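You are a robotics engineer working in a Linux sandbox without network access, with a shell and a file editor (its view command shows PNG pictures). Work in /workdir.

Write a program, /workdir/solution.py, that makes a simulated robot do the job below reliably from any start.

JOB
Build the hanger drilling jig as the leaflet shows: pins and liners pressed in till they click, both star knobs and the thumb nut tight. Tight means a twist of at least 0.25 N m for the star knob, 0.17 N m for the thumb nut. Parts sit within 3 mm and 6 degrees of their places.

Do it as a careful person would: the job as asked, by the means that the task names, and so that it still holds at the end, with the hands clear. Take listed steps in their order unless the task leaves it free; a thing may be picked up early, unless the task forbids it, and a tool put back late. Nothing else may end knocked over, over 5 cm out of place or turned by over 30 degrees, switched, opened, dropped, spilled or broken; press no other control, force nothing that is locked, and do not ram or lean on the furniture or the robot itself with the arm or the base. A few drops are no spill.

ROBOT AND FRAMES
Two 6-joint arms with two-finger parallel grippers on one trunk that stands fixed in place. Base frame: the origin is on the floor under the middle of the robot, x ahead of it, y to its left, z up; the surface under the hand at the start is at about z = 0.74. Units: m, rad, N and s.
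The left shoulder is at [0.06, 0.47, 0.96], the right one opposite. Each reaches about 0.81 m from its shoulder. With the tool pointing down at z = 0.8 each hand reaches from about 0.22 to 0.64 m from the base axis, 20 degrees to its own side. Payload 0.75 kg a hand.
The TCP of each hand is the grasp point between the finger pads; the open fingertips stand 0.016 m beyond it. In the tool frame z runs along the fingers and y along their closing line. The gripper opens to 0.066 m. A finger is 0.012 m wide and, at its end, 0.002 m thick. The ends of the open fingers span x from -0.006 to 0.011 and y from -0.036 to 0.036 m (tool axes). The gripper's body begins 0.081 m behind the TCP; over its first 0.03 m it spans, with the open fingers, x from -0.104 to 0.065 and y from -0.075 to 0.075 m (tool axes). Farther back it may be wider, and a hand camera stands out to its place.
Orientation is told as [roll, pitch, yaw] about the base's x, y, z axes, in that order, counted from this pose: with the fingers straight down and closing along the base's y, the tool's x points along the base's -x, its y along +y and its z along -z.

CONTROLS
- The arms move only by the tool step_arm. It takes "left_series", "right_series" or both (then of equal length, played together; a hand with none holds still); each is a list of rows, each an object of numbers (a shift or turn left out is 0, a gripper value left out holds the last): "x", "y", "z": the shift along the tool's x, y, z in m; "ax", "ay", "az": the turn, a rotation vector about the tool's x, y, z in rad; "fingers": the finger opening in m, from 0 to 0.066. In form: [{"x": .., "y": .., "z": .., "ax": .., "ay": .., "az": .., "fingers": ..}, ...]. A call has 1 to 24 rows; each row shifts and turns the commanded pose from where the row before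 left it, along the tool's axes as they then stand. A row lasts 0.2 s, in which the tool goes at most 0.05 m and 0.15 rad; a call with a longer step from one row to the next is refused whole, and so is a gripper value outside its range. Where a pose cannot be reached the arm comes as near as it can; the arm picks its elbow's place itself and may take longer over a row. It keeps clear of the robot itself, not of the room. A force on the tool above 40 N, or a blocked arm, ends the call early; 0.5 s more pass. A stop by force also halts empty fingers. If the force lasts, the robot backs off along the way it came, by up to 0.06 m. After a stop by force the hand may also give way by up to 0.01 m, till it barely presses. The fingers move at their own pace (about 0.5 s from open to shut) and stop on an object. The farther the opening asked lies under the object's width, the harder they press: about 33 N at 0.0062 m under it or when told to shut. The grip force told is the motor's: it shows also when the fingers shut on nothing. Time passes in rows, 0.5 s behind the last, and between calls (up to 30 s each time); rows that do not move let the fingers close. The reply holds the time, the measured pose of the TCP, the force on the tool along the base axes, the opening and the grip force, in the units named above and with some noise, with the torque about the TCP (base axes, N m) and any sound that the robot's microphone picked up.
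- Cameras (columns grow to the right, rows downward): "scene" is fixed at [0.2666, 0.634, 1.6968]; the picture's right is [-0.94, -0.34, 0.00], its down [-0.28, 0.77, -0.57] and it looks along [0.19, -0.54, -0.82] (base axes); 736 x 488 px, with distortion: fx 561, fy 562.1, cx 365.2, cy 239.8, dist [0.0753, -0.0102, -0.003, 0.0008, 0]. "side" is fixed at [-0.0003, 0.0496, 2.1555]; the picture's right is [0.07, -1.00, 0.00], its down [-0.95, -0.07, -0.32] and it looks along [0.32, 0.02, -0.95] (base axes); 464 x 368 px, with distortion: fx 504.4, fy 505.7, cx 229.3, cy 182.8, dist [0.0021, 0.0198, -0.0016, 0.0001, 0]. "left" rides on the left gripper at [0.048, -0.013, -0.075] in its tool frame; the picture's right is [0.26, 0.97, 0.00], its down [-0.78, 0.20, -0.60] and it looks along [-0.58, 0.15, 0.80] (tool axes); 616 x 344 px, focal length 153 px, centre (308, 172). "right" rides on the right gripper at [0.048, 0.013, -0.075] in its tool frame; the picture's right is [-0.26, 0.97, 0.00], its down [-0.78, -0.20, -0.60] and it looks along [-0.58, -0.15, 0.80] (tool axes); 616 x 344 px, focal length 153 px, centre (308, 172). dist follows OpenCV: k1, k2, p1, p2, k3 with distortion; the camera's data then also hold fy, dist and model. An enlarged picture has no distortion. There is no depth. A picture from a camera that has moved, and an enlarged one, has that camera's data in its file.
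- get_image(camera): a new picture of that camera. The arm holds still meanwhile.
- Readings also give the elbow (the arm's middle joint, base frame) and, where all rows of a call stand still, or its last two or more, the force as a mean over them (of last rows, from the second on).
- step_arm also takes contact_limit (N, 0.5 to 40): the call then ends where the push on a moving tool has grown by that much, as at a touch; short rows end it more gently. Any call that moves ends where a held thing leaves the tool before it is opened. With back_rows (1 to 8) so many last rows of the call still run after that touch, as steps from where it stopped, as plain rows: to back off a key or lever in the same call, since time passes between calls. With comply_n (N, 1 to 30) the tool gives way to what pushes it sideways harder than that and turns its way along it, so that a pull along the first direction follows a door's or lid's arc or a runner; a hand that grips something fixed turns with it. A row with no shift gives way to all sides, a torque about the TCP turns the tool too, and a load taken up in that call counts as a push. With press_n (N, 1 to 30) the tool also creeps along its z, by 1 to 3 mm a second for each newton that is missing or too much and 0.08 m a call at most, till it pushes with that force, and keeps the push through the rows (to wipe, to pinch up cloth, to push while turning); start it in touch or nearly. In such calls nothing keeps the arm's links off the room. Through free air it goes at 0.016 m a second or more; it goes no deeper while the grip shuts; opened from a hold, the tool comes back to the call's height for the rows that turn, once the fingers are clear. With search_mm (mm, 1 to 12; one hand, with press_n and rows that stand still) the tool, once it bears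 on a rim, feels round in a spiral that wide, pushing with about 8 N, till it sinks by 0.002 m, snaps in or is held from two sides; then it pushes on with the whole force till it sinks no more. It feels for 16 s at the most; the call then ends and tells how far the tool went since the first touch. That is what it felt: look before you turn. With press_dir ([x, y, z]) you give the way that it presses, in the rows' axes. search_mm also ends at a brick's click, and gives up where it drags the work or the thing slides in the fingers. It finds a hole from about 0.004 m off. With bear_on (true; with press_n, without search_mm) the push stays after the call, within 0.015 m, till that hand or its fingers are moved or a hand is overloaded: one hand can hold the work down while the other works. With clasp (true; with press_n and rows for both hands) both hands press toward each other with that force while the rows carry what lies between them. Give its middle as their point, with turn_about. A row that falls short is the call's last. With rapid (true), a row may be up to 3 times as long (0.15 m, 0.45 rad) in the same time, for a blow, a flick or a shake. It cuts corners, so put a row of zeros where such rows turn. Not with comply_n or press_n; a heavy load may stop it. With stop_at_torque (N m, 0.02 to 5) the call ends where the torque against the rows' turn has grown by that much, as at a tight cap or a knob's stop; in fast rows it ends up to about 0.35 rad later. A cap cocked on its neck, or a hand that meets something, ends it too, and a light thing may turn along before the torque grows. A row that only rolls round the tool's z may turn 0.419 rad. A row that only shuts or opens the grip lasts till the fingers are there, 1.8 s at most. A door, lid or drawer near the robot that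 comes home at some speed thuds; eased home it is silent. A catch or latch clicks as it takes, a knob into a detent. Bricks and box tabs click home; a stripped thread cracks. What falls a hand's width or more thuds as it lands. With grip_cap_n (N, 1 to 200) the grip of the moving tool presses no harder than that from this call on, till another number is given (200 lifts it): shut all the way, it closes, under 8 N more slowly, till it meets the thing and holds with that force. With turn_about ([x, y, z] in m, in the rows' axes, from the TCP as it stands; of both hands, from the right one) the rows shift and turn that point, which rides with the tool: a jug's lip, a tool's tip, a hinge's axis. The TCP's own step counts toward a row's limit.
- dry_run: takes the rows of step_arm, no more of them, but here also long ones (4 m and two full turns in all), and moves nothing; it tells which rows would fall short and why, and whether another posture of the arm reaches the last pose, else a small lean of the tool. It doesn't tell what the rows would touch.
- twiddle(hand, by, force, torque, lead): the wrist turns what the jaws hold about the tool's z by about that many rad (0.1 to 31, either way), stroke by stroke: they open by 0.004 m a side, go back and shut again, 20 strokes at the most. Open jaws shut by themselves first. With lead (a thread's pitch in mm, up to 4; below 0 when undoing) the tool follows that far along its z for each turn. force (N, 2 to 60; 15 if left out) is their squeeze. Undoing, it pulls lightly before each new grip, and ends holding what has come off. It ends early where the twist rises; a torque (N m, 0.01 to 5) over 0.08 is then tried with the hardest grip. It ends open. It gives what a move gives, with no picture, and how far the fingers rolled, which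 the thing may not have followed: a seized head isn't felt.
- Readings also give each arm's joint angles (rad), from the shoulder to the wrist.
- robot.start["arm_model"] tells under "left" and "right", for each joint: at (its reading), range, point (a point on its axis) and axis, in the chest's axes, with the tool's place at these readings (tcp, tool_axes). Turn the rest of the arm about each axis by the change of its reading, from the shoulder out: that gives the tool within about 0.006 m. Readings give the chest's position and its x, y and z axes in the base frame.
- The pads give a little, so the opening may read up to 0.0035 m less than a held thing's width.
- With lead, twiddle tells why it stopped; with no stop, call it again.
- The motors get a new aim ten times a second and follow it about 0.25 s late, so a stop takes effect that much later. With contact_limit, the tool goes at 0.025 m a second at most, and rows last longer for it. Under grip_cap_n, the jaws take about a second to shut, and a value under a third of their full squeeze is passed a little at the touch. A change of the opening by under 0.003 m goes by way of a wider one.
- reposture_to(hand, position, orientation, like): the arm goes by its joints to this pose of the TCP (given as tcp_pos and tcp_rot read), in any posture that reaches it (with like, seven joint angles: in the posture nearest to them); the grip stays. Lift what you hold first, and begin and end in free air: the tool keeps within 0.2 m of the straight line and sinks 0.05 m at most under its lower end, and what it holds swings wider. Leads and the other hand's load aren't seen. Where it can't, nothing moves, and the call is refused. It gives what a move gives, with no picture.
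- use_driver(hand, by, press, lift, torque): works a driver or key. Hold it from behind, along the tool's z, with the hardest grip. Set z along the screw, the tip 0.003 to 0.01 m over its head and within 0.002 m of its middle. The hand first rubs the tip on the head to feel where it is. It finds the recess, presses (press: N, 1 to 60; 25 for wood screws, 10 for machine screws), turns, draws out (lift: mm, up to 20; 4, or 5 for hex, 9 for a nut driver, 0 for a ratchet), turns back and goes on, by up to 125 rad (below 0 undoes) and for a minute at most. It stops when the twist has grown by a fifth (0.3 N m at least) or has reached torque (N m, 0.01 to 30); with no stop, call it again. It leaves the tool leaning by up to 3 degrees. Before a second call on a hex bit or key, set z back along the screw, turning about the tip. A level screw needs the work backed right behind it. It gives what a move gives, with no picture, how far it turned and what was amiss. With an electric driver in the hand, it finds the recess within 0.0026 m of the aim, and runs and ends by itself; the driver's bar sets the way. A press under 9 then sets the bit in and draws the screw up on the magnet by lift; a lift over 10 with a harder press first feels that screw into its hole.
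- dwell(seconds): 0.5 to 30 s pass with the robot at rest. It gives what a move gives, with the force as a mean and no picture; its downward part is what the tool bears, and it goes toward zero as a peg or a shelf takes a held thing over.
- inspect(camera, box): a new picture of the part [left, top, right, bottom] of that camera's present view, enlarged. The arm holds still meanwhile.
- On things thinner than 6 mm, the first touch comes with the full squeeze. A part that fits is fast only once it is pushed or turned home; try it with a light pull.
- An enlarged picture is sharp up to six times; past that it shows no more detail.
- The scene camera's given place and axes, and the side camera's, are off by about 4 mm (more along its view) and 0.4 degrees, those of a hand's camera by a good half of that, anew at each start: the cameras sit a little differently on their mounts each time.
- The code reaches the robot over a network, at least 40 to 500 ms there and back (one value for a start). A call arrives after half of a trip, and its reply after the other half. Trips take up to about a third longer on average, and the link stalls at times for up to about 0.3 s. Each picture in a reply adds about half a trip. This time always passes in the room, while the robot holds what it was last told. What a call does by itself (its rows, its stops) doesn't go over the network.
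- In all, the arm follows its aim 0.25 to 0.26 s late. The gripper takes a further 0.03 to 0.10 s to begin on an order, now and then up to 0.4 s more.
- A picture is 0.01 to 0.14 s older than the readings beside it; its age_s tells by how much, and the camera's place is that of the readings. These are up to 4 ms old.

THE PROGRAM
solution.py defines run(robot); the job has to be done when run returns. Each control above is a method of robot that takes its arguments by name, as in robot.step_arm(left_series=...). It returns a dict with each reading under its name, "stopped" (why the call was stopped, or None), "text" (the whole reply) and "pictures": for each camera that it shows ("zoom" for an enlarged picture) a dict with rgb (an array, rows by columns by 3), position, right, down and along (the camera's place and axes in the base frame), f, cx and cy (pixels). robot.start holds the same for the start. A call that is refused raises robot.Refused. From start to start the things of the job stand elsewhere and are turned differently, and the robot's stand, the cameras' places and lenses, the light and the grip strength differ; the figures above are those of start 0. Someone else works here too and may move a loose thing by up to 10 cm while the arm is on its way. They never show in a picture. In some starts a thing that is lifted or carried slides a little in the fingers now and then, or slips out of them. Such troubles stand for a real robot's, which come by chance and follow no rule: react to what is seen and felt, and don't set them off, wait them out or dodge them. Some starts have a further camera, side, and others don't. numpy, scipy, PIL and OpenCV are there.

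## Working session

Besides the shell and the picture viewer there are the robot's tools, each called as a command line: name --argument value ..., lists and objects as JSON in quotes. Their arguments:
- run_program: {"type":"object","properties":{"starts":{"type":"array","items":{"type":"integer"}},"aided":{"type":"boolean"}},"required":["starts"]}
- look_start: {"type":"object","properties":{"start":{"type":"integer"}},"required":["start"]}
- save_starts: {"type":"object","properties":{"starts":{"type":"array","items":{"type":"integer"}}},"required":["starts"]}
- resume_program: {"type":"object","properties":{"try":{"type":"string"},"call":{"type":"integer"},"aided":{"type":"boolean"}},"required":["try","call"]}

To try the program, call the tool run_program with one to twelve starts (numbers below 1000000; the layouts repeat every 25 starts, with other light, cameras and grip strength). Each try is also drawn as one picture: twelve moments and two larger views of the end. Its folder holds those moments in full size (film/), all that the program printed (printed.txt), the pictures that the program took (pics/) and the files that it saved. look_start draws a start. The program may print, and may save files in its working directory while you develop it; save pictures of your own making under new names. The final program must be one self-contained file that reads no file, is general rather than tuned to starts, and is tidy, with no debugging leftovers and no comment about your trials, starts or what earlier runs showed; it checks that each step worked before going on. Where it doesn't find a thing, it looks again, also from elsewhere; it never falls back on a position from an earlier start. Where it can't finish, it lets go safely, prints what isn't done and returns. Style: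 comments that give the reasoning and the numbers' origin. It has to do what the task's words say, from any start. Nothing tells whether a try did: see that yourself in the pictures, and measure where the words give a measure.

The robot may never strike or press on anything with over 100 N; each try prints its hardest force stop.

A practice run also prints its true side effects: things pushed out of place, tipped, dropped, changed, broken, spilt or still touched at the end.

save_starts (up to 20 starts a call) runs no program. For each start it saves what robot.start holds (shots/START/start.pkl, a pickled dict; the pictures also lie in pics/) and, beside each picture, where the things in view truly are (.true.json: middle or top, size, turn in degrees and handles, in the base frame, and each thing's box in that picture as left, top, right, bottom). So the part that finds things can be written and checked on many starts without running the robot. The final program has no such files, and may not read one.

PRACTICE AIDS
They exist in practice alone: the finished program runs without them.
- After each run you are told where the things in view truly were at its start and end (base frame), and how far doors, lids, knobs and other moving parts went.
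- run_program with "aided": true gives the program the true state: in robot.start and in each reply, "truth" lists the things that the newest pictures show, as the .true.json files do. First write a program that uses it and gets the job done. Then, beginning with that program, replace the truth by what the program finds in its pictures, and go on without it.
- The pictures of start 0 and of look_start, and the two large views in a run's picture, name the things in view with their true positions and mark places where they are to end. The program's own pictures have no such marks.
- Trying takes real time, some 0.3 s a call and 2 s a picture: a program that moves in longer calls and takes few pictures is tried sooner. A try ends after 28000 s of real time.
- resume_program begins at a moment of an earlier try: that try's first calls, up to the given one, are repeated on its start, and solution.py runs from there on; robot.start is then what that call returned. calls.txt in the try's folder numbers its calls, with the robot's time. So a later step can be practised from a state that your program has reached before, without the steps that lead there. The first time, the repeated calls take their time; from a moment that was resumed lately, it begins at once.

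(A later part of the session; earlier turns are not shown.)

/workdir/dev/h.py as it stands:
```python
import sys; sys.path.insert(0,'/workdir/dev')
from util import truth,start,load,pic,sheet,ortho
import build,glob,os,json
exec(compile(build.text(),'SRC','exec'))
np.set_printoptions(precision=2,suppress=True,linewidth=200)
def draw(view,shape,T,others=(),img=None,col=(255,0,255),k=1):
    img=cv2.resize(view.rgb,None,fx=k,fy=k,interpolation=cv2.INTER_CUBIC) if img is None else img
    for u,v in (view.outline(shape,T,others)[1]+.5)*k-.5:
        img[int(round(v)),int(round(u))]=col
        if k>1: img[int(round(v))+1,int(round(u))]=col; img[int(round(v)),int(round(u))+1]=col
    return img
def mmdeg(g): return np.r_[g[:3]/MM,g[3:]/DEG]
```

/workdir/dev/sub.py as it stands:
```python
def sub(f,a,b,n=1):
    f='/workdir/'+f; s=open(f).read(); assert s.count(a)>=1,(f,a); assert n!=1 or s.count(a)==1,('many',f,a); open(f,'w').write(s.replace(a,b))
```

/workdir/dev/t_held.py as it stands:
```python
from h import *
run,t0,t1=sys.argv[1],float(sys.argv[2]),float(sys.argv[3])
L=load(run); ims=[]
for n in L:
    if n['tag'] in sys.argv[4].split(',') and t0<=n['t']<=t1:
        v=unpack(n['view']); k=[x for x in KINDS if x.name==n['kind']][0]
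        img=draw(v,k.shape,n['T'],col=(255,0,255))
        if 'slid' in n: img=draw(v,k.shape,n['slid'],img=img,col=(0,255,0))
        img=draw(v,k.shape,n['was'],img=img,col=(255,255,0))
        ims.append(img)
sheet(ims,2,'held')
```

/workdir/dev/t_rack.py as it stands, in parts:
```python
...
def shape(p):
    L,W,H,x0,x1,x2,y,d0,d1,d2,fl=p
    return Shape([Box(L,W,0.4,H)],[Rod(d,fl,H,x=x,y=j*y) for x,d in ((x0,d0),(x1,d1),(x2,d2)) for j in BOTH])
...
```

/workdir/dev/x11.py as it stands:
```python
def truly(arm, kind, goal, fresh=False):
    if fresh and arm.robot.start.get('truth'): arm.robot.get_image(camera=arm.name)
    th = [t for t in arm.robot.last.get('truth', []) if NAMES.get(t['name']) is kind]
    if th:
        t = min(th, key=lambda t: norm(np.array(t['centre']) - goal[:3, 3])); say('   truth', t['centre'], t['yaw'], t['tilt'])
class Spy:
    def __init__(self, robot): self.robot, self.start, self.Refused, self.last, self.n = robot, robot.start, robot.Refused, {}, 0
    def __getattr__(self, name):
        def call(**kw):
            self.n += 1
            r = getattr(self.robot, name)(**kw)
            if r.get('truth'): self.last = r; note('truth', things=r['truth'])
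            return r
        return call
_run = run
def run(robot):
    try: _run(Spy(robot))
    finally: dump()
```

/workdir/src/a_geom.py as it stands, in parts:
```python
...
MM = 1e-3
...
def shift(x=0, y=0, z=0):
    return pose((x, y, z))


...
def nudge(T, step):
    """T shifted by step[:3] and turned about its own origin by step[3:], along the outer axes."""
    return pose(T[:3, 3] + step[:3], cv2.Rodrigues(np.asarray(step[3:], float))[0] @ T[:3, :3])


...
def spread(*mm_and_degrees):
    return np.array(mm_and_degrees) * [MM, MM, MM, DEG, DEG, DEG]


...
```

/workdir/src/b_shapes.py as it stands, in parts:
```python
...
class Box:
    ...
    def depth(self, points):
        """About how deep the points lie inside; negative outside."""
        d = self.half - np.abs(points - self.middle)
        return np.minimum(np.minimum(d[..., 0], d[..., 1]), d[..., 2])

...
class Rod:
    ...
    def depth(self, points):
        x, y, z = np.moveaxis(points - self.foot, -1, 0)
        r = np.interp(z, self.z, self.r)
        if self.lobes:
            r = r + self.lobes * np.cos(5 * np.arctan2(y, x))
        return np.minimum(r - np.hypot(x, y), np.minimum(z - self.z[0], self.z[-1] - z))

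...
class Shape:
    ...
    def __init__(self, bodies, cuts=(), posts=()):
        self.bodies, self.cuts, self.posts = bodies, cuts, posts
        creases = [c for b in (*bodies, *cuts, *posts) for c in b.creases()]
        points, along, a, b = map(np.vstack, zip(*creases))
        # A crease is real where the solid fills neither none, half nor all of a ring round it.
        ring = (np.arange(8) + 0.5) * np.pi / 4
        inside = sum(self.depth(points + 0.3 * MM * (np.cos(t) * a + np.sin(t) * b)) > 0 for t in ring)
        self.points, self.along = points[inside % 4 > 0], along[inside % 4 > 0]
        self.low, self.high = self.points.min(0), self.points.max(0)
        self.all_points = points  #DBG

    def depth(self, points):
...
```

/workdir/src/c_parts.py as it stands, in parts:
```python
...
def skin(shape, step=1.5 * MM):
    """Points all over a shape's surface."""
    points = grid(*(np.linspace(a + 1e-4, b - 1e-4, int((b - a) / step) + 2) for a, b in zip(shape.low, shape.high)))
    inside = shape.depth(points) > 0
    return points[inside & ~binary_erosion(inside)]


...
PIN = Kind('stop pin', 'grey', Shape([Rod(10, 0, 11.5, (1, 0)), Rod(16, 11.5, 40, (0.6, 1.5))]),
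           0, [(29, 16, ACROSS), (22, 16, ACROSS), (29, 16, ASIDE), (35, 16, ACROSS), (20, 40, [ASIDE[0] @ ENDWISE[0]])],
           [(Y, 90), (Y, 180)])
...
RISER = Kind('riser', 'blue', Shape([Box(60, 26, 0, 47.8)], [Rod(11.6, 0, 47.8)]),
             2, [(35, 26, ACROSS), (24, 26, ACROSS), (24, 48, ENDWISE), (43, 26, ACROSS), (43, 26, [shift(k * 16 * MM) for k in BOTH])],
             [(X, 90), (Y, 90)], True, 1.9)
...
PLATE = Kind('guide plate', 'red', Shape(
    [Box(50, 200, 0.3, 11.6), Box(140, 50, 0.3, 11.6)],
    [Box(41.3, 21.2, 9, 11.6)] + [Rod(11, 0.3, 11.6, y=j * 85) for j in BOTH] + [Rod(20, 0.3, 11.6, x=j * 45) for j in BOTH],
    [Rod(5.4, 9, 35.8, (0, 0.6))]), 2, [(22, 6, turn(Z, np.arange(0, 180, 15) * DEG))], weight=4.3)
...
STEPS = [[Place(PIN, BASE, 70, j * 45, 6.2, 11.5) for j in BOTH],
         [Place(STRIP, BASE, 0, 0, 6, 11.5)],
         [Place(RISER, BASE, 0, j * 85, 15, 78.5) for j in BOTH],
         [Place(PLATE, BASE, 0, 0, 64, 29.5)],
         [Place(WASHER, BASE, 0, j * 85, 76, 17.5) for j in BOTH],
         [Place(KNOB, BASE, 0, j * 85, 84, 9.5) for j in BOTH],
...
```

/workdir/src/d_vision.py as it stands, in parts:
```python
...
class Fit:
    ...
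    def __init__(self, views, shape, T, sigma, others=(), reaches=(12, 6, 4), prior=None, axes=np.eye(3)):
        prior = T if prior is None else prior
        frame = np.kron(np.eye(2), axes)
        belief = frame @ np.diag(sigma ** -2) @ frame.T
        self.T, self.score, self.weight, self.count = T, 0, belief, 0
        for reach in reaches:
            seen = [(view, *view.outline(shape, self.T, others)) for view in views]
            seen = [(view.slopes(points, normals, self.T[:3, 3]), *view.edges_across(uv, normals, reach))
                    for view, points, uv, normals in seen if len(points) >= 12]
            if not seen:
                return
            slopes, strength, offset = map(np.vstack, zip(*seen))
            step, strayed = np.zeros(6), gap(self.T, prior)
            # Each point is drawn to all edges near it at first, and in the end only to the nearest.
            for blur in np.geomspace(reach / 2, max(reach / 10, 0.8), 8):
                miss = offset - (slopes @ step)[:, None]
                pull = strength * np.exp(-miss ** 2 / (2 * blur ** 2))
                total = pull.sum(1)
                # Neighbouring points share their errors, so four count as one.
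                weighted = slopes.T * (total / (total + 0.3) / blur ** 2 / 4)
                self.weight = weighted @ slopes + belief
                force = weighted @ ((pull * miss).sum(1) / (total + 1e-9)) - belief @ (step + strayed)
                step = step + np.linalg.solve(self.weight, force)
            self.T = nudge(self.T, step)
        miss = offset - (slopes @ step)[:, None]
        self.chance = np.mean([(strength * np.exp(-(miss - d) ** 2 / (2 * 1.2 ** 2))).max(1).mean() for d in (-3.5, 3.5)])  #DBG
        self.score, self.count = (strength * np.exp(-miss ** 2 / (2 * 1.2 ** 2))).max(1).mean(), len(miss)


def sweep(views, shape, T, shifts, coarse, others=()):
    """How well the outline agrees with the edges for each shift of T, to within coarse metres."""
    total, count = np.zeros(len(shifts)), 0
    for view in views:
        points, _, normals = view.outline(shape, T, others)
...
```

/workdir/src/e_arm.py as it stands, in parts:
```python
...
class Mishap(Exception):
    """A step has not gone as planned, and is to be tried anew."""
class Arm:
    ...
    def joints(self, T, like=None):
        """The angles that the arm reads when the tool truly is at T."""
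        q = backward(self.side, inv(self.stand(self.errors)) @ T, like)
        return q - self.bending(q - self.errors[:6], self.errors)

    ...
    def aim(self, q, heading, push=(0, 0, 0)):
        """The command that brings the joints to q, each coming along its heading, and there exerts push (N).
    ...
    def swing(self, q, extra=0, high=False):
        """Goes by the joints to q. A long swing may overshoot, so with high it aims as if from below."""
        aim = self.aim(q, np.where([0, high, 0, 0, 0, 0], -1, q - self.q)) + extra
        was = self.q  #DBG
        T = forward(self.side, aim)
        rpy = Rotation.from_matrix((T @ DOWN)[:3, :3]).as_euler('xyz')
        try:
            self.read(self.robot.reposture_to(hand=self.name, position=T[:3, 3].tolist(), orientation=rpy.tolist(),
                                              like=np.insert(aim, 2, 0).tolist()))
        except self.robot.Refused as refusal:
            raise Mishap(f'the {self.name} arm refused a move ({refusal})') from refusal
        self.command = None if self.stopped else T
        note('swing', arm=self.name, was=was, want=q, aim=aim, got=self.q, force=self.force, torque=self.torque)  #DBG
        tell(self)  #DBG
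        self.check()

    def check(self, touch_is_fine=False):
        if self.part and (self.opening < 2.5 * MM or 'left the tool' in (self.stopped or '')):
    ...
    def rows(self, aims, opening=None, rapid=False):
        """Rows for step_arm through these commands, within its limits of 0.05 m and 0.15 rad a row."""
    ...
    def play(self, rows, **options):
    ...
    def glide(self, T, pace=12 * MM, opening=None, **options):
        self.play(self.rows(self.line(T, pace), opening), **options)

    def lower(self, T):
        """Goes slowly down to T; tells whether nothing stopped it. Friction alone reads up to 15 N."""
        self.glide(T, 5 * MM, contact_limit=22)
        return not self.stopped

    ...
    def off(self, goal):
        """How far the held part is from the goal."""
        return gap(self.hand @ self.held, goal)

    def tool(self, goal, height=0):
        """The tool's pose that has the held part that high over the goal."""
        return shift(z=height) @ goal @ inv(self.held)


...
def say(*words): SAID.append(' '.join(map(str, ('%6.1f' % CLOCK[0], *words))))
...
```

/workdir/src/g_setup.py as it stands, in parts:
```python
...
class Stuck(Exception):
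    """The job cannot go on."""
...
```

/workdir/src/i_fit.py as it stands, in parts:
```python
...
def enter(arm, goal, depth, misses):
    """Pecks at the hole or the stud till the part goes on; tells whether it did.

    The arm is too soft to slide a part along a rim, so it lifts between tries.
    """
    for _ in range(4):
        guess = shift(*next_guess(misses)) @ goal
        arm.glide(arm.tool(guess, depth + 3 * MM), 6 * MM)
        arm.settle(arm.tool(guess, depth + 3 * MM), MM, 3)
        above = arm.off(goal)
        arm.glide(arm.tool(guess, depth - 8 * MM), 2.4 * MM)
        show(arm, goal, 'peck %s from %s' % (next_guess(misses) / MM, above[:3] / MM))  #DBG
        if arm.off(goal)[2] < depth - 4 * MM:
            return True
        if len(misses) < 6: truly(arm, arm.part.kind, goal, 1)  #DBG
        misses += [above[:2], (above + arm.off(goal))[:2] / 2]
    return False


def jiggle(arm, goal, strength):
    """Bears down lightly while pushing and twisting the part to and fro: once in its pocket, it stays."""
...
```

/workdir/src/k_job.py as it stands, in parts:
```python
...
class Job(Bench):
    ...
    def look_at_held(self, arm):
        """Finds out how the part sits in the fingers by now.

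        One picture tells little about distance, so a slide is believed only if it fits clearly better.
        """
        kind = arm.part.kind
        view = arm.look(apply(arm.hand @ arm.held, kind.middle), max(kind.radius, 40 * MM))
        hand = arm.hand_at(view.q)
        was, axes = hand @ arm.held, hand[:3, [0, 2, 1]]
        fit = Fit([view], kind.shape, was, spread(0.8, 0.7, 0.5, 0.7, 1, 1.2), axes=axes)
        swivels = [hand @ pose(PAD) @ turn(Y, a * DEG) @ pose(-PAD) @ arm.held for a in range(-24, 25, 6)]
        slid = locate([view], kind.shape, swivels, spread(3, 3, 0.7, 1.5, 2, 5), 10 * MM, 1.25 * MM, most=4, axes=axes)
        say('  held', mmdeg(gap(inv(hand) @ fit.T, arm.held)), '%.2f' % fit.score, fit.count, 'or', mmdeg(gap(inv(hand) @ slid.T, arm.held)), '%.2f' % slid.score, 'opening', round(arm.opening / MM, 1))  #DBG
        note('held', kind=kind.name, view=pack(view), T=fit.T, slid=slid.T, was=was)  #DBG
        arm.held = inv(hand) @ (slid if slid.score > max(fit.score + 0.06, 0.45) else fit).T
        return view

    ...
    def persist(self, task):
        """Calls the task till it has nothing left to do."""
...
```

```bash
cd /workdir/dev; cat > e1.py <<'E'
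from sub import sub
sub('src/e_arm.py',"""        except self.robot.Refused as refusal:
            raise Mishap(f'the {self.name} arm refused a move ({refusal})') from refusal
""","""        except self.robot.Refused as refusal:
            if np.abs(q - self.q).max() < 0.6:
                raise Mishap(f'the {self.name} arm refused a move ({refusal})') from refusal
            say('  halved')  #DBG
            # It will not turn a held thing by about half a circle in one go.
            self.swing((self.q + q) / 2, high=True)
            return self.swing(q, extra, high)
""")
sub('src/i_fit.py',"""        if arm.off(goal)[2] < depth - 4 * MM:
""","""        # On the rim the hand reads up to 2 mm too low; a pin meets its catch after about 4 mm.
        if arm.off(goal)[2] < depth - (2.6 if arm.part.kind is PIN else 4) * MM:
""")
sub('src/d_vision.py',"""        self.score, self.count = (strength * np.exp(-miss ** 2 / (2 * 1.2 ** 2))).max(1).mean(), len(miss)
""","""        self.score, self.count = (strength * np.exp(-miss ** 2 / (2 * 1.2 ** 2))).max(1).mean(), len(miss)

    @property
    def support(self):
        \"\"\"How many points lie on edges, beyond the third that would by chance.\"\"\"
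        return (self.score - 0.3) * self.count
""")
sub('src/k_job.py',"(slid if slid.score > max(fit.score + 0.06, 0.45) else fit).T","(slid if slid.score > 0.45 and slid.support > 1.25 * fit.support else fit).T")
sub('src/b_shapes.py',"        self.all_points = points  #DBG\n","")
sub('src/c_parts.py',"    inside = shape.depth(points) > 0\n    return points[inside &","    inside = np.array([shape.depth(layer) > 0 for layer in points])\n    return points[inside &")
sub('src/d_vision.py',"""        self.chance = np.mean([(strength * np.exp(-(miss - d) ** 2 / (2 * 1.2 ** 2))).max(1).mean() for d in (-3.5, 3.5)])  #DBG
""","")
E
python3 e1.py; cat > x12.py <<'E'
STEPS[:] = STEPS[2:4]
_drive_home = drive_home
def wriggle(arm, goal, height, mode):
    aims = []
    heading = arm.joints(arm.tool(goal), arm.q) - arm.joints(arm.tool(goal, 10 * MM), arm.q)
    for a, h in zip(np.linspace(0, 2 * np.pi, 17)[1:], np.linspace(height + 1 * MM, height - 5 * MM, 16)):
        q = arm.joints(arm.tool(nudge(goal, spread(0, 0, 0, 0, 0, 1.0 * np.sin(3 * a))), h), arm.q)
        f = (2, 4)[mode == 3]
        aims.append(arm.aim(q, heading, (f * np.sin(2 * a), f * np.cos(2 * a), 0)))
    arm.play(arm.rows(aims + [arm.aim(q, heading)] * 2))
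def drive_home(arm, goal, strength):
    kind = arm.part.kind
    top = {PLATE: 21 * MM, RISER: 69 * MM}[kind]
    mode = 0
    for trial in range(20 if kind is PLATE else 5):
        log = []
        for k in range(4):
            arm.lower(arm.tool(goal, top - 21 * MM))
            height = arm.off(goal)[2]
            log.append('%.1f' % ((height - top) / MM + 21))
            if height < top - 16 * MM: break
            arm.glide(arm.tool(goal, height + 3 * MM), 4 * MM)
            if mode == 0: pass
            elif mode == 1: jiggle(arm, shift(z=height - 5 * MM) @ goal, 1)
            else: wriggle(arm, goal, height, mode)
            log.append('(%.1f)' % ((arm.off(goal)[2] - top) / MM + 21))
        say('TRIAL', kind.name[-5:], mode, *log)
        if len(log) > 1: mode = (mode + 1) % 4
        arm.glide(arm.tool(goal, top), 5 * MM)
        if kind is PLATE and trial % 4 == 3: JOB[0].look_at_held(arm)
    return _drive_home(arm, goal, strength)
JOB = []
class Job(Job):
    def build(self):
        JOB.append(self)
        for self.step in STEPS: self.persist(self.work)
    def identify(self, part): return part
    def find(self):
        if any(p.lost for p in self.parts): raise Stuck('lost')
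E
cd /workdir; python3 dev/build.py dev/fake.py dev/x11.py dev/x12.py
```

```text
2103 lines
```

```bash
cd /workdir; tail -45 solution.py | head -20; grep -c "halved" solution.py
```

```text
        return call
_run = run
def run(robot):
    try: _run(Spy(robot))
    finally: dump()

STEPS[:] = STEPS[2:4]
_drive_home = drive_home
def wriggle(arm, goal, height, mode):
    aims = []
    heading = arm.joints(arm.tool(goal), arm.q) - arm.joints(arm.tool(goal, 10 * MM), arm.q)
    for a, h in zip(np.linspace(0, 2 * np.pi, 17)[1:], np.linspace(height + 1 * MM, height - 5 * MM, 16)):
        q = arm.joints(arm.tool(nudge(goal, spread(0, 0, 0, 0, 0, 1.0 * np.sin(3 * a))), h), arm.q)
        f = (2, 4)[mode == 3]
        aims.append(arm.aim(q, heading, (f * np.sin(2 * a), f * np.cos(2 * a), 0)))
    arm.play(arm.rows(aims + [arm.aim(q, heading)] * 2))
def drive_home(arm, goal, strength):
    kind = arm.part.kind
    top = {PLATE: 21 * MM, RISER: 69 * MM}[kind]
    mode = 0
1
```

run_program --starts '[225,227,235,239,242,243]' --aided true

```text
start 225: the program ran to its end; ended at 280 s after 218 calls; force stops 0; side effects: none; picture: runs/036_start225/film.png
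truly, at the start (base frame, m): backing strip middle [0.374, 0.149, 0.746], turned 105.0 degrees; guide plate middle [0.585, 0.393, 0.758], turned 172.0 degrees; riser block middle [0.379, 0.369, 0.764], turned -1.0 degrees; thick washer middle [0.341, -0.191, 0.744], turned -39.0 degrees; drill bushing middle [0.685, -0.151, 0.756], turned -58.0 degrees; riser block middle [0.449, 0.238, 0.764], turned -5.0 degrees; thick washer middle [0.471, 0.107, 0.744], turned -178.0 degrees; drill bushing middle [0.553, -0.25, 0.758], turned 35.0 degrees; keeper bar middle [0.521, -0.019, 0.751], turned 94.0 degrees; stop pin middle [0.686, 0.212, 0.76], turned 21.0 degrees; star knob middle [0.399, -0.116, 0.754], turned 56.0 degrees; brass liner middle [0.427, -0.03, 0.75], turned -120.0 degrees; stop pin middle [0.492, -0.205, 0.76], turned 67.0 degrees; star knob middle [0.348, -0.05, 0.754], turned -97.0 degrees; brass liner middle [0.613, -0.19, 0.75], turned -50.0 degrees; thumb nut middle [0.409, 0.038, 0.749], turned -148.0 degrees
truly, at the end (base frame, m): backing strip middle [0.374, 0.149, 0.746], turned 105.0 degrees; guide plate middle [0.585, 0.393, 0.758], turned 172.0 degrees; riser block middle [0.57, 0.205, 0.779], turned 90.0 degrees; thick washer middle [0.341, -0.191, 0.744], turned -39.0 degrees; drill bushing middle [0.685, -0.151, 0.756], turned -58.0 degrees; riser block middle [0.347, 0.211, 0.764], turned -44.0 degrees; thick washer middle [0.471, 0.107, 0.744], turned -178.0 degrees; drill bushing middle [0.553, -0.25, 0.758], turned 35.0 degrees; keeper bar middle [0.521, -0.019, 0.751], turned 94.0 degrees; stop pin middle [0.686, 0.212, 0.76], turned 21.0 degrees; star knob middle [0.399, -0.116, 0.754], turned 56.0 degrees; brass liner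 middle [0.427, -0.03, 0.75], turned -120.0 degrees; stop pin middle [0.492, -0.205, 0.76], turned 67.0 degrees; star knob middle [0.348, -0.05, 0.754], turned -97.0 degrees; brass liner middle [0.613, -0.19, 0.75], turned -50.0 degrees; thumb nut middle [0.409, 0.038, 0.749], turned -148.0 degrees
Trying again: the riser would not go in.
Giving up: lost.
Not done: stop pin, stop pin, backing strip, riser, guide plate, washer, washer, star knob, star knob, liner, liner, bushing, bushing, keeper bar, thumb nut.
sim 280 real 374

start 227: the program ran to its end; ended at 433 s after 248 calls; force stops 0; side effects: none; picture: runs/036_start227/film.png
truly, at the start (base frame, m): backing strip middle [0.324, 0.209, 0.746], turned 70.0 degrees; guide plate middle [0.532, 0.259, 0.758], turned -15.0 degrees; riser block middle [0.297, 0.369, 0.764], turned -29.0 degrees; thick washer middle [0.324, -0.042, 0.744], turned 168.0 degrees; drill bushing middle [0.336, 0.109, 0.758], turned 138.0 degrees; riser block middle [0.32, 0.285, 0.764], turned -82.0 degrees; thick washer middle [0.317, -0.207, 0.744], turned -135.0 degrees; drill bushing middle [0.331, -0.272, 0.758], turned 37.0 degrees; keeper bar middle [0.398, -0.076, 0.751], turned -11.0 degrees; stop pin middle [0.382, 0.136, 0.76], turned 83.0 degrees; star knob middle [0.514, -0.273, 0.754], turned -38.0 degrees; brass liner middle [0.4, -0.178, 0.75], turned -135.0 degrees; stop pin middle [0.483, -0.071, 0.76], turned 0.0 degrees; star knob middle [0.317, 0.017, 0.754], turned 98.0 degrees; brass liner middle [0.371, 0.005, 0.75], turned -107.0 degrees; thumb nut middle [0.324, -0.131, 0.749], turned 83.0 degrees
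truly, at the end (base frame, m): backing strip middle [0.324, 0.209, 0.746], turned 70.0 degrees; guide plate middle [0.52, 0.071, 0.822], turned -90.0 degrees; riser block middle [0.521, 0.155, 0.779], turned -90.0 degrees; thick washer middle [0.324, -0.042, 0.744], turned 168.0 degrees; drill bushing middle [0.336, 0.109, 0.758], turned 138.0 degrees; riser block middle [0.519, -0.015, 0.779], turned 90.0 degrees; thick washer middle [0.317, -0.207, 0.744], turned -135.0 degrees; drill bushing middle [0.331, -0.272, 0.758], turned 37.0 degrees; keeper bar middle [0.398, -0.076, 0.751], turned -11.0 degrees; stop pin middle [0.382, 0.136, 0.76], turned 83.0 degrees; star knob middle [0.514, -0.273, 0.754], turned -38.0 degrees; brass liner middle [0.4, -0.178, 0.75], turned -135.0 degrees; stop pin middle [0.483, -0.071, 0.76], turned 0.0 degrees; star knob middle [0.317, 0.017, 0.754], turned 98.0 degrees; brass liner middle [0.371, 0.005, 0.75], turned -107.0 degrees; thumb nut middle [0.324, -0.131, 0.749], turned 83.0 degrees
Trying again: the guide plate slipped out.
Giving up: lost.
Not done: stop pin, stop pin, backing strip, guide plate, washer, washer, star knob, star knob, liner, liner, bushing, bushing, keeper bar, thumb nut.
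sim 433 real 516

start 235: the program ran to its end; ended at 319 s after 193 calls; force stops 1, the hardest at 40 N; side effects: none; picture: runs/036_start235/film.png
truly, at the start (base frame, m): backing strip middle [0.329, 0.161, 0.746], turned -143.0 degrees; guide plate middle [0.494, 0.309, 0.758], turned -85.0 degrees; riser block middle [0.344, 0.327, 0.764], turned 132.0 degrees; thick washer middle [0.353, 0.009, 0.744], turned 71.0 degrees; drill bushing middle [0.278, -0.166, 0.758], turned -54.0 degrees; riser block middle [0.304, 0.404, 0.764], turned -135.0 degrees; thick washer middle [0.331, 0.058, 0.744], turned 27.0 degrees; drill bushing middle [0.701, -0.283, 0.758], turned -80.0 degrees; keeper bar middle [0.276, -0.325, 0.751], turned 174.0 degrees; stop pin middle [0.473, -0.3, 0.76], turned 130.0 degrees; star knob middle [0.369, -0.06, 0.754], turned 87.0 degrees; brass liner middle [0.417, 0.021, 0.75], turned -172.0 degrees; stop pin middle [0.433, -0.078, 0.76], turned 14.0 degrees; star knob middle [0.565, -0.326, 0.754], turned -121.0 degrees; brass liner middle [0.335, -0.13, 0.75], turned 141.0 degrees; thumb nut middle [0.412, -0.262, 0.749], turned -28.0 degrees
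truly, at the end (base frame, m): backing strip middle [0.329, 0.161, 0.746], turned -143.0 degrees; guide plate middle [0.494, 0.309, 0.758], turned -85.0 degrees; riser block middle [0.3, -0.076, 0.764], turned 153.0 degrees; thick washer middle [0.353, 0.009, 0.744], turned 71.0 degrees; drill bushing middle [0.278, -0.166, 0.758], turned -54.0 degrees; riser block middle [0.52, 0.155, 0.779], turned -91.0 degrees; thick washer middle [0.331, 0.058, 0.744], turned 27.0 degrees; drill bushing middle [0.701, -0.283, 0.758], turned -80.0 degrees; keeper bar middle [0.276, -0.325, 0.751], turned 174.0 degrees; stop pin middle [0.473, -0.3, 0.76], turned 130.0 degrees; star knob middle [0.369, -0.06, 0.754], turned 87.0 degrees; brass liner middle [0.417, 0.021, 0.75], turned -172.0 degrees; stop pin middle [0.433, -0.078, 0.76], turned 14.0 degrees; star knob middle [0.565, -0.326, 0.754], turned -121.0 degrees; brass liner middle [0.335, -0.13, 0.75], turned 141.0 degrees; thumb nut middle [0.412, -0.262, 0.749], turned -28.0 degrees
Trying again: the left arm was stopped (stopped in row 4 (left hand): the force on the tool passed its limit at 40 N (the readings are from after the stop); the commanded pose is now the measured one).
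Giving up: lost.
Not done: stop pin, stop pin, backing strip, riser, guide plate, washer, washer, star knob, star knob, liner, liner, bushing, bushing, keeper bar, thumb nut.
sim 319 real 376

start 239: the program ran to its end; ended at 487 s after 270 calls; force stops 0; side effects: none; picture: runs/036_start239/film.png
truly, at the start (base frame, m): backing strip middle [0.35, 0.185, 0.746], turned -4.0 degrees; guide plate middle [0.497, 0.4, 0.758], turned 1.0 degrees; riser block middle [0.306, 0.301, 0.764], turned -159.0 degrees; thick washer middle [0.262, -0.275, 0.744], turned 123.0 degrees; drill bushing middle [0.62, 0.066, 0.758], turned 61.0 degrees; riser block middle [0.5, 0.286, 0.764], turned -48.0 degrees; thick washer middle [0.62, -0.229, 0.744], turned 27.0 degrees; drill bushing middle [0.343, -0.197, 0.758], turned 21.0 degrees; keeper bar middle [0.356, 0.015, 0.751], turned -92.0 degrees; stop pin middle [0.352, -0.118, 0.76], turned 55.0 degrees; star knob middle [0.334, 0.072, 0.754], turned -114.0 degrees; brass liner middle [0.27, 0.144, 0.75], turned -160.0 degrees; stop pin middle [0.575, -0.242, 0.76], turned 118.0 degrees; star knob middle [0.413, 0.158, 0.754], turned 88.0 degrees; brass liner middle [0.38, -0.059, 0.75], turned 149.0 degrees; thumb nut middle [0.323, -0.045, 0.749], turned -118.0 degrees
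truly, at the end (base frame, m): backing strip middle [0.35, 0.185, 0.746], turned -4.0 degrees; guide plate middle [0.52, 0.12, 0.822], turned -90.0 degrees; riser block middle [0.52, 0.205, 0.779], turned -90.0 degrees; thick washer middle [0.262, -0.275, 0.744], turned 123.0 degrees; drill bushing middle [0.62, 0.066, 0.758], turned 61.0 degrees; riser block middle [0.52, 0.035, 0.779], turned -90.0 degrees; thick washer middle [0.62, -0.229, 0.744], turned 27.0 degrees; drill bushing middle [0.343, -0.197, 0.758], turned 21.0 degrees; keeper bar middle [0.356, 0.015, 0.751], turned -92.0 degrees; stop pin middle [0.352, -0.118, 0.76], turned 55.0 degrees; star knob middle [0.334, 0.072, 0.754], turned -114.0 degrees; brass liner middle [0.27, 0.144, 0.75], turned -160.0 degrees; stop pin middle [0.575, -0.242, 0.76], turned 118.0 degrees; star knob middle [0.413, 0.158, 0.754], turned 88.0 degrees; brass liner middle [0.38, -0.059, 0.75], turned 149.0 degrees; thumb nut middle [0.323, -0.045, 0.749], turned -118.0 degrees
Not done: stop pin, stop pin, backing strip, washer, washer, star knob, star knob, liner, liner, bushing, bushing, keeper bar, thumb nut.
sim 486 real 574

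start 242: the program ran to its end; ended at 444 s after 293 calls; force stops 0; side effects: none; picture: runs/036_start242/film.png
truly, at the start (base frame, m): backing strip middle [0.406, 0.042, 0.746], turned 2.0 degrees; guide plate middle [0.58, 0.309, 0.758], turned 7.0 degrees; riser block middle [0.387, 0.268, 0.764], turned 97.0 degrees; thick washer middle [0.433, -0.082, 0.744], turned -146.0 degrees; drill bushing middle [0.601, -0.058, 0.758], turned 91.0 degrees; riser block middle [0.312, 0.116, 0.764], turned 179.0 degrees; thick washer middle [0.483, -0.278, 0.744], turned -160.0 degrees; drill bushing middle [0.413, -0.134, 0.758], turned 18.0 degrees; keeper bar middle [0.402, -0.203, 0.751], turned 83.0 degrees; stop pin middle [0.49, -0.075, 0.76], turned -115.0 degrees; star knob middle [0.408, -0.281, 0.754], turned 118.0 degrees; brass liner middle [0.468, 0.119, 0.75], turned 59.0 degrees; stop pin middle [0.452, 0.019, 0.76], turned 112.0 degrees; star knob middle [0.332, -0.069, 0.754], turned -64.0 degrees; brass liner middle [0.357, 0.032, 0.75], turned -14.0 degrees; thumb nut middle [0.566, -0.253, 0.749], turned -142.0 degrees
truly, at the end (base frame, m): backing strip middle [0.406, 0.042, 0.746], turned 2.0 degrees; guide plate middle [0.569, 0.071, 0.822], turned -90.0 degrees; riser block middle [0.569, 0.155, 0.779], turned 90.0 degrees; thick washer middle [0.433, -0.082, 0.744], turned -146.0 degrees; drill bushing middle [0.601, -0.058, 0.758], turned 91.0 degrees; riser block middle [0.569, -0.015, 0.779], turned 90.0 degrees; thick washer middle [0.483, -0.278, 0.744], turned -160.0 degrees; drill bushing middle [0.413, -0.134, 0.758], turned 18.0 degrees; keeper bar middle [0.402, -0.203, 0.751], turned 83.0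 degrees; stop pin middle [0.49, -0.075, 0.76], turned -115.0 degrees; star knob middle [0.408, -0.281, 0.754], turned 118.0 degrees; brass liner middle [0.468, 0.119, 0.75], turned 59.0 degrees; stop pin middle [0.452, 0.019, 0.76], turned 112.0 degrees; star knob middle [0.332, -0.069, 0.754], turned -64.0 degrees; brass liner middle [0.357, 0.032, 0.75], turned -14.0 degrees; thumb nut middle [0.566, -0.253, 0.749], turned -142.0 degrees
Not done: stop pin, stop pin, backing strip, washer, washer, star knob, star knob, liner, liner, bushing, bushing, keeper bar, thumb nut.
sim 444 real 568

start 243: the program ran to its end; ended at 730 s after 376 calls; force stops 0; side effects: none; picture: runs/036_start243/film.png
truly, at the start (base frame, m): backing strip middle [0.335, 0.176, 0.746], turned 96.0 degrees; guide plate middle [0.529, 0.321, 0.758], turned -7.0 degrees; riser block middle [0.36, 0.303, 0.764], turned 41.0 degrees; thick washer middle [0.294, 0.097, 0.744], turned 131.0 degrees; drill bushing middle [0.619, 0.137, 0.758], turned 75.0 degrees; riser block middle [0.287, 0.313, 0.764], turned -25.0 degrees; thick washer middle [0.398, -0.073, 0.744], turned 119.0 degrees; drill bushing middle [0.349, -0.008, 0.758], turned -6.0 degrees; keeper bar middle [0.391, 0.096, 0.751], turned 8.0 degrees; stop pin middle [0.635, 0.079, 0.76], turned -8.0 degrees; star knob middle [0.518, -0.299, 0.754], turned -86.0 degrees; brass liner middle [0.329, -0.16, 0.75], turned -50.0 degrees; stop pin middle [0.488, -0.09, 0.76], turned -160.0 degrees; star knob middle [0.395, -0.183, 0.754], turned 94.0 degrees; brass liner middle [0.457, -0.296, 0.75], turned 50.0 degrees; thumb nut middle [0.344, -0.085, 0.749], turned -64.0 degrees
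truly, at the end (base frame, m): backing strip middle [0.335, 0.176, 0.746], turned 96.0 degrees; guide plate middle [0.52, 0.069, 0.822], turned -90.0 degrees; riser block middle [0.52, -0.015, 0.779], turned 89.0 degrees; thick washer middle [0.294, 0.097, 0.744], turned 131.0 degrees; drill bushing middle [0.619, 0.137, 0.758], turned 75.0 degrees; riser block middle [0.519, 0.155, 0.779], turned 90.0 degrees; thick washer middle [0.398, -0.073, 0.744], turned 119.0 degrees; drill bushing middle [0.349, -0.008, 0.758], turned -6.0 degrees; keeper bar middle [0.391, 0.096, 0.751], turned 8.0 degrees; stop pin middle [0.635, 0.079, 0.76], turned -8.0 degrees; star knob middle [0.518, -0.299, 0.754], turned -86.0 degrees; brass liner middle [0.329, -0.16, 0.75], turned -50.0 degrees; stop pin middle [0.488, -0.09, 0.76], turned -160.0 degrees; star knob middle [0.395, -0.183, 0.754], turned 94.0 degrees; brass liner middle [0.457, -0.296, 0.75], turned 50.0 degrees; thumb nut middle [0.344, -0.085, 0.749], turned -64.0 degrees
Not done: stop pin, stop pin, backing strip, washer, washer, star knob, star knob, liner, liner, bushing, bushing, keeper bar, thumb nut.
sim 730 real 781
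```

```bash
cd /workdir/runs; for s in 225 227 235 239 242 243; do echo == $s; grep -h "TRIAL\|MISHAP" 036_start$s/say.txt | sed 's/^ *[0-9.]* TRIAL //; s/riser/r/; s/plate/p/' | cut -c1-90 | tr '\n' ';'; echo; done; echo; grep -v "truth\|TRIAL" 036_start225/say.txt | tail -42 | cut -c1-150
```

```text
== 225
r 0 1.3;r 0 -0.5;r 0 -0.9;r 0 -0.4;r 0 -0.5; 263.7 MISHAP the r would not go in;
== 227
r 0 11.5 (13.2) 11.6 (14.5) 11.6 (12.6) 11.8 (13.3);r 1 22.0 (16.6) -0.3;r 2 0.2;r 2 -2.0;r 2 0.8;r 0 1.7;r 0 2.4;r 0 -0.0;r 0 2.5;r 0 21.6 (22.5) 2.8;p 0 -0.3;p 0 -0.2;p 0 10.0 (15.9) 9.2 (15.2) 9.3 (10.8) 2.3;p 1 0.6;p 1 0.7;p 1 9.5 (0.0) 0.1;p 2 -1.6;p 2 -1.2;p 2 0.2;p 2 9.4 (1.2) -0.9;p 3 -2.7;p 3 0.5;p 3 -0.6; 425.5 MISHAP the guide p slipped out;
== 235
r 0 12.7 (14.1) 12.3 (14.1) 12.0 (14.5) 11.9 (14.5);r 1 12.4 (10.6) 1.3;r 2 0.7;r 2 0.8;r 2 1.8;r 0 13.6 (15.9) -0.2;r 1 1.6;r 1 23.3 (8.1) 2.0;r 2 6.5 (-3.2) -1.3;r 3 0.0; 296.2 MISHAP the left arm was stopped (stopped in row 4 (left hand): the force on the too;
== 239
r 0 -1.0;r 0 -0.3;r 0 0.5;r 0 -0.7;r 0 0.2;r 0 1.5;r 0 -0.4;r 0 1.8;r 0 0.4;r 0 3.7;p 0 4.4;p 0 4.4;p 0 4.5;p 0 4.7;p 0 17.6 (20.7) 2.8;p 1 2.2;p 1 14.6 (6.9) 2.9;p 2 2.3;p 2 18.6 (10.4) 3.8;p 3 17.3 (9.8) 3.6;p 0 3.7;p 0 15.8 (17.4) 3.4;p 1 14.9 (5.5) 3.0;p 2 3.2;p 2 3.1;p 2 3.0;p 2 7.8 (3.1) 3.1;p 3 3.0;p 3 15.5 (3.9) 3.8;p 0 16.3 (21.4) 3.8;
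== 242
r 0 -1.8;r 0 -1.9;r 0 -1.9;r 0 -2.4;r 0 -1.3;r 0 12.9 (14.7) 13.0 (17.0) -0.1;r 1 0.2;r 1 0.1;r 1 12.9 (-0.8) -1.7;r 2 13.2 (13.2) 13.1 (8.2) 0.5;p 0 0.5;p 0 11.2 (15.3) 0.3;p 1 0.5;p 1 11.9 (6.9) 0.2;p 2 12.7 (2.7) 0.6;p 3 12.4 (0.7) 1.0;p 0 12.6 (17.2) 12.6 (12.9) 1.3;p 1 1.7;p 1 0.5;p 1 1.5;p 1 13.3 (7.9) 1.6;p 2 12.3 (3.6) 0.7;p 3 12.9 (2.4) 2.5;p 0 0.7;p 0 1.1;p 0 11.9 (13.3) 2.4;p 1 0.5;p 1 1.4;p 1 1.1;p 1 14.1 (8.0) 2.4;
== 243
r 0 -1.5;r 0 12.7 (15.9) 0.2;r 1 -1.0;r 1 -0.8;r 1 -1.6;r 0 -1.6;r 0 13.0 (21.4) 13.0 (19.0) 1.0;r 1 16.5 (4.0) -1.3;r 2 13.3 (0.8) -0.4;r 3 18.8 (6.9) -2.4;p 0 2.7;p 0 11.5 (13.0) 11.2 (14.3) 11.2 (12.1) -0.2;p 1 11.4 (6.7) -0.0;p 2 11.7 (4.5) 0.0;p 3 11.3 (3.6) 0.0;p 0 11.3 (13.6) 11.1 (11.3) 11.1 (13.2) 11.2 (13.8);p 1 1.0;p 1 -0.1;p 1 11.2 (7.6) -0.2;p 2 11.3 (3.1) 0.4;p 3 11.7 (2.3) 0.6;p 0 11.7 (14.2) 11.7 (12.4) 11.9 (14.4) 11.7 (14.0);p 1 11.3 (7.8) 0.9;p 2 1.4;p 2 1.1;p 2 1.6;p 2 11.2 (8.3) 7.4 (0.0) -0.5;p 3 0.4;p 3 1.3;p 3 -0.4;p 0 -0.0;p 0 -0.2;p 0 -0.3;p 0 -0.2;p 0 0.4;p 0 -0.5;p 0 -0.3;p 0 -0.1;p 0 -0.2;p 0 -0.3;p 0 0.4;p 0 -0.4;p 0 0.2;p 0 -0.1;p 0 0.7;p 0 0.5;p 0 -1.0;p 0 0.4;p 0 0.6;p 0 0.7;

   4.5 base [571.4 118.2 744.5  -0.1   0.1   0.1] 0.7760878739390342
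  35.5 misfit 0.64 8
  82.8 misfit 0.45 8
  96.9 MOVE riser left cost 2.1 
 132.1 pick riser left lean 5 q [ 0.3  0.2  2.2  0.1  0.7 -1.4] seen [-0.1 -0.3 -0.6 -0.   0.   0.1] 0.83
 136.6   gripped 25.7 32.5 off [ 0.7  0.1  0.8 -0.  -0.   0.3]
 138.1   place cost 0.0
 142.3   held [-0.5  0.4  0.7  0.6  1.   0.2] 0.79 171 or [-0.6  0.7 -0.8 -0.5 -0.2 -1.3] 0.70 opening 25.7
 142.3   holder [ 0.1 -0.3 -0.  -0.  -0.   0.1] 0.82 316
 147.3     peck [0. 0.] from [ 0.4  0.6 81.4] [ 0.4  0.6 69.7  0.  -0.1  0.2] F [ 3.  -1.1  2.6] M [-0.5  0.8 -0.4] w 25.7
 171.3     down [ 1.5  0.3  0.3 -0.  -0.4  0. ] F [ 2.7 -0.2  4. ] M [ 0.   0.4 -0.2] w 25.7
 175.3     jiggled [-0.1  0.1  0.7 -0.4  0.1  0.1] F [-9.7  6.5 -0.1] M [-1.4  0.3 -0.9] w 25.7
 178.7   holder [-0.1 -0.2  0.6 -0.   0.2  0.2] 0.78 373
 178.7   CHECK [-0.3  0.1 -0.1 -0.4 -0.1  0.2] 0.82 228
 178.7 MOVE riser left cost 6.8 
 184.0 pick riser left lean -40 q [0.2 0.5 1.8 0.9 0.9 1. ] seen [-0.6 -0.5 -0.3  0.1  0.2 -0.1] 0.81
 189.5   gripped 25.7 32.9 off [ 0.  -0.2 -0.9 -0.1 -0.2 -0.2]
 190.8   place cost 2.5
 191.7   halved
 198.9   held [0.1 0.7 0.8 0.3 0.3 0.1] 0.80 158 or [ 2.9  2.2  4.5 -0.8  5.3 -1.4] 0.85 opening 25.8
 198.9   holder [ 0.3  0.1  0.4  0.  -0.1  0. ] 0.83 263
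 205.0     peck [0. 0.] from [ 1.1 -0.9 81.4] [ 5.6 -1.2 78.4  0.2 -1.8 -0.5] F [ 6.5 -9.2  7.7] M [2.1 1.  0.5] w 25.8
 208.5     peck [-0.2  0.2] from [ 0.5  0.8 80.2] [ 3.7 -0.1 78.3  0.2 -1.4 -0.2] F [-6.5  7.7  6.1] M [ 1.   2.2 -0.2] w 25.8
 213.4     peck [-0.5 -0.2] from [ 0.2 -0.4 79.8] [ 3.6 -0.8 78.3  0.2 -1.3 -0.5] F [ 3.3 -4.1  5. ] M [1.4 2.3 0.5] w 25.8
 218.4     peck [-1.  0.] from [-0.1  0.6 81.2] [ 3.9 -0.3 78.3 -0.  -1.4 -0.1] F [ 0.2 -0.9  5.2] M [1.  2.  0.5] w 25.8
 220.6   held [-0.1  0.2  0.  -0.1 -0.1 -0.2] 0.74 163 or [ 3.2  1.5  3.9 -1.1  5.7 -1.5] 0.83 opening 25.8
 220.6   holder [ 0.   0.1  0.4 -0.  -0.1 -0. ] 0.80 255
 225.1     peck [-1.2 -0.5] from [-0.9  0.2 80.6] [ 3.2 -1.  77.2  0.1 -1.5 -0.2] F [ 3.8 -6.3  5.8] M [0.7 1.2 0.3] w 25.8
 230.0     peck [-1.  -1.2] from [-0.3 -1.7 81. ] [ 3.5 -1.6 77.   0.2 -1.5 -0.2] F [ 6.4 -8.   7.1] M [0.6 1.1 0.1] w 25.8
 235.1     peck [-1.5 -0.5] from [-1.   0.6 80.3] [ 3.2 -0.7 77.2  0.3 -1.5 -0.2] F [  9.9 -11.5   4.7] M [1.  0.6 0.3] w 25.8
 239.8     peck [-1.5 -1. ] from [-0.5 -0.8 78.8] [ 3.5 -1.4 77.2 -0.1 -1.3  0. ] F [ 4.6 -4.5  5.6] M [ 0.8  1.3 -0.2] w 25.8
 241.9   held [-0.2 -0.  -0.2 -0.  -0.4 -0. ] 0.84 178 or [-3.6 -0.4 -4.4 -0.2 -6.4  0.6] 0.85 opening 25.8
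 241.9   holder [-0.  -0.   0.4  0.  -0.   0. ] 0.78 229
 246.5     peck [0. 2.] from [ 0.1  1.8 81.2] [ 4.9  1.8 77.1  0.2 -1.5 -0.3] F [  9.2 -11.9   6.9] M [ 0.5  1.2 -0.1] w 25.8
 251.9     peck [-2.  -0.8] from [-1.2 -1.1 82.7] [ 1.8 -1.8 77.2  0.1 -1.2 -0.3] F [ 3.7 -5.6  5.5] M [ 0.6  1.2 -0.2] w 25.8
 256.2     peck [-2.2  1. ] from [-1.7  1.2 80.6] [ 2.5  1.1 77.3  0.2 -1.4 -0.3] F [ 7.  -8.4  6.7] M [1.  1.2 0. ] w 25.8
 261.6     peck [-2.8 -0.5] from [-1.5 -0.7 82.7] [ 3.1 -0.5 77.1  0.2 -1.7 -0. ] F [ 5.1 -6.8  6.3] M [-0.6 -0.5 -0.4] w 25.8
 263.7   held [-0.1 -0.  -0.1 -0.  -0.2  0. ] 0.84 178 or [-3.6 -0.  -4.8 -0.2 -6.8  0.2] 0.86 opening 25.8
 263.7 MISHAP the riser would not go in
 265.9   halved
```

```bash
cd /workdir/runs; tail -22 036_start235/say.txt | cut -c1-250; echo; tail -8 036_start227/say.txt | cut -c1-220
```

```text
 222.2 MOVE riser left cost 9.5 
 228.6 pick riser left lean -40 q [0.1 0.5 1.9 0.5 1.3 0.6] seen [-1.   0.2 -0.1 -0.1 -0.1 -0.3] 0.88
 235.8   gripped 25.8 33.0 off [ 0.3 -0.1  0.5  0.   0.1 -0.1]
 237.3   place cost 3.7
 243.2   held [-0.9 -0.2 -0.7 -0.   0.3 -0.1] 0.86 116 or [-1.  -0.3 -0.9 -0.1  0.1 -0. ] 0.86 opening 25.8
 243.2   holder [ 0.2 -0.3 -0.  -0.  -0.  -0. ] 0.83 219
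 250.6     peck [0. 0.] from [ 0.2  0.3 78.5] [ 2.2  0.5 74.1  0.1 -0.8 -0. ] F [ 2.8 -4.5  1.1] M [1.3 2.2 0.5] w 25.8
 256.7 TRIAL riser 0 13.6 (15.9) -0.2
 261.6 TRIAL riser 1 1.6
 264.6    >> stopped in row 1 (left hand): the force on the tool changed by as much as was asked; the commanded pose now lies on the row's line, as far along as the tool got []
 270.9     jiggled [ -1.    1.4 -10.2  -1.    1.6   0.1] F [ 13.  -15.4  -4.1] M [-0.9 -0.5 -1.1] w 25.8
 272.7    >> stopped in row 2 (left hand): the force on the tool changed by as much as was asked; the commanded pose now lies on the row's line, as far along as the tool got []
 272.7 TRIAL riser 1 23.3 (8.1) 2.0
 285.3 TRIAL riser 2 6.5 (-3.2) -1.3
 290.2 TRIAL riser 3 0.0
 293.6    >> stopped in row 1 (left hand): the force on the tool changed by as much as was asked; the commanded pose now lies on the row's line, as far along as the tool got []
 293.6     down [ 2.6  1.4 66.5  0.5 -0.6 -0. ] F [  8.2 -11.5  -1.9] M [1.3 2.1 0.5] w 25.8
 296.2    >> stopped in row 4 (left hand): the force on the tool passed its limit at 40 N (the readings are from after the stop); the commanded pose is now the measured one []
 296.2 MISHAP the left arm was stopped (stopped in row 4 (left hand): the force on the tool passed its limit at 40 N (the readings are from after the stop); the commanded pose is now the measured one)
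 300.3   halved
 300.3   halved
 304.3   halved

 383.4   held [ 0.5  0.  -1.3 -0.2  0.4 -0.2] 0.79 369 or [ 0.5  0.  -1.6 -0.2  0.1 -0.2] 0.80 opening 5.6
 387.0 TRIAL plate 2 0.2
 398.6 TRIAL plate 2 9.4 (1.2) -0.9
 403.3 TRIAL plate 3 -2.7
 407.9 TRIAL plate 3 0.5
 411.5   held [ 1.3  0.  -1.8  0.   0.7 -0.3] 0.79 370 or [ 1.2  0.  -2.3  0.1  0.3 -0.2] 0.80 opening 5.6
 415.1 TRIAL plate 3 -0.6
 425.5 MISHAP the guide plate slipped out
```

```bash
cd /workdir/runs; grep  "truth" 036_start225/say.txt | tail -4 | cut -c1-150; cd ../dev;  OMP_NUM_THREADS=1 python3 t_held.py 036_start225 190 270 held
```

```text
 178.7    truth [0.57, 0.205, 0.779] 90.0 0
 205.0    truth [0.575, 0.036, 0.858] 89.0 2
 208.5    truth [0.574, 0.037, 0.858] 90.0 1
 213.4    truth [0.574, 0.036, 0.858] 89.0 1
```

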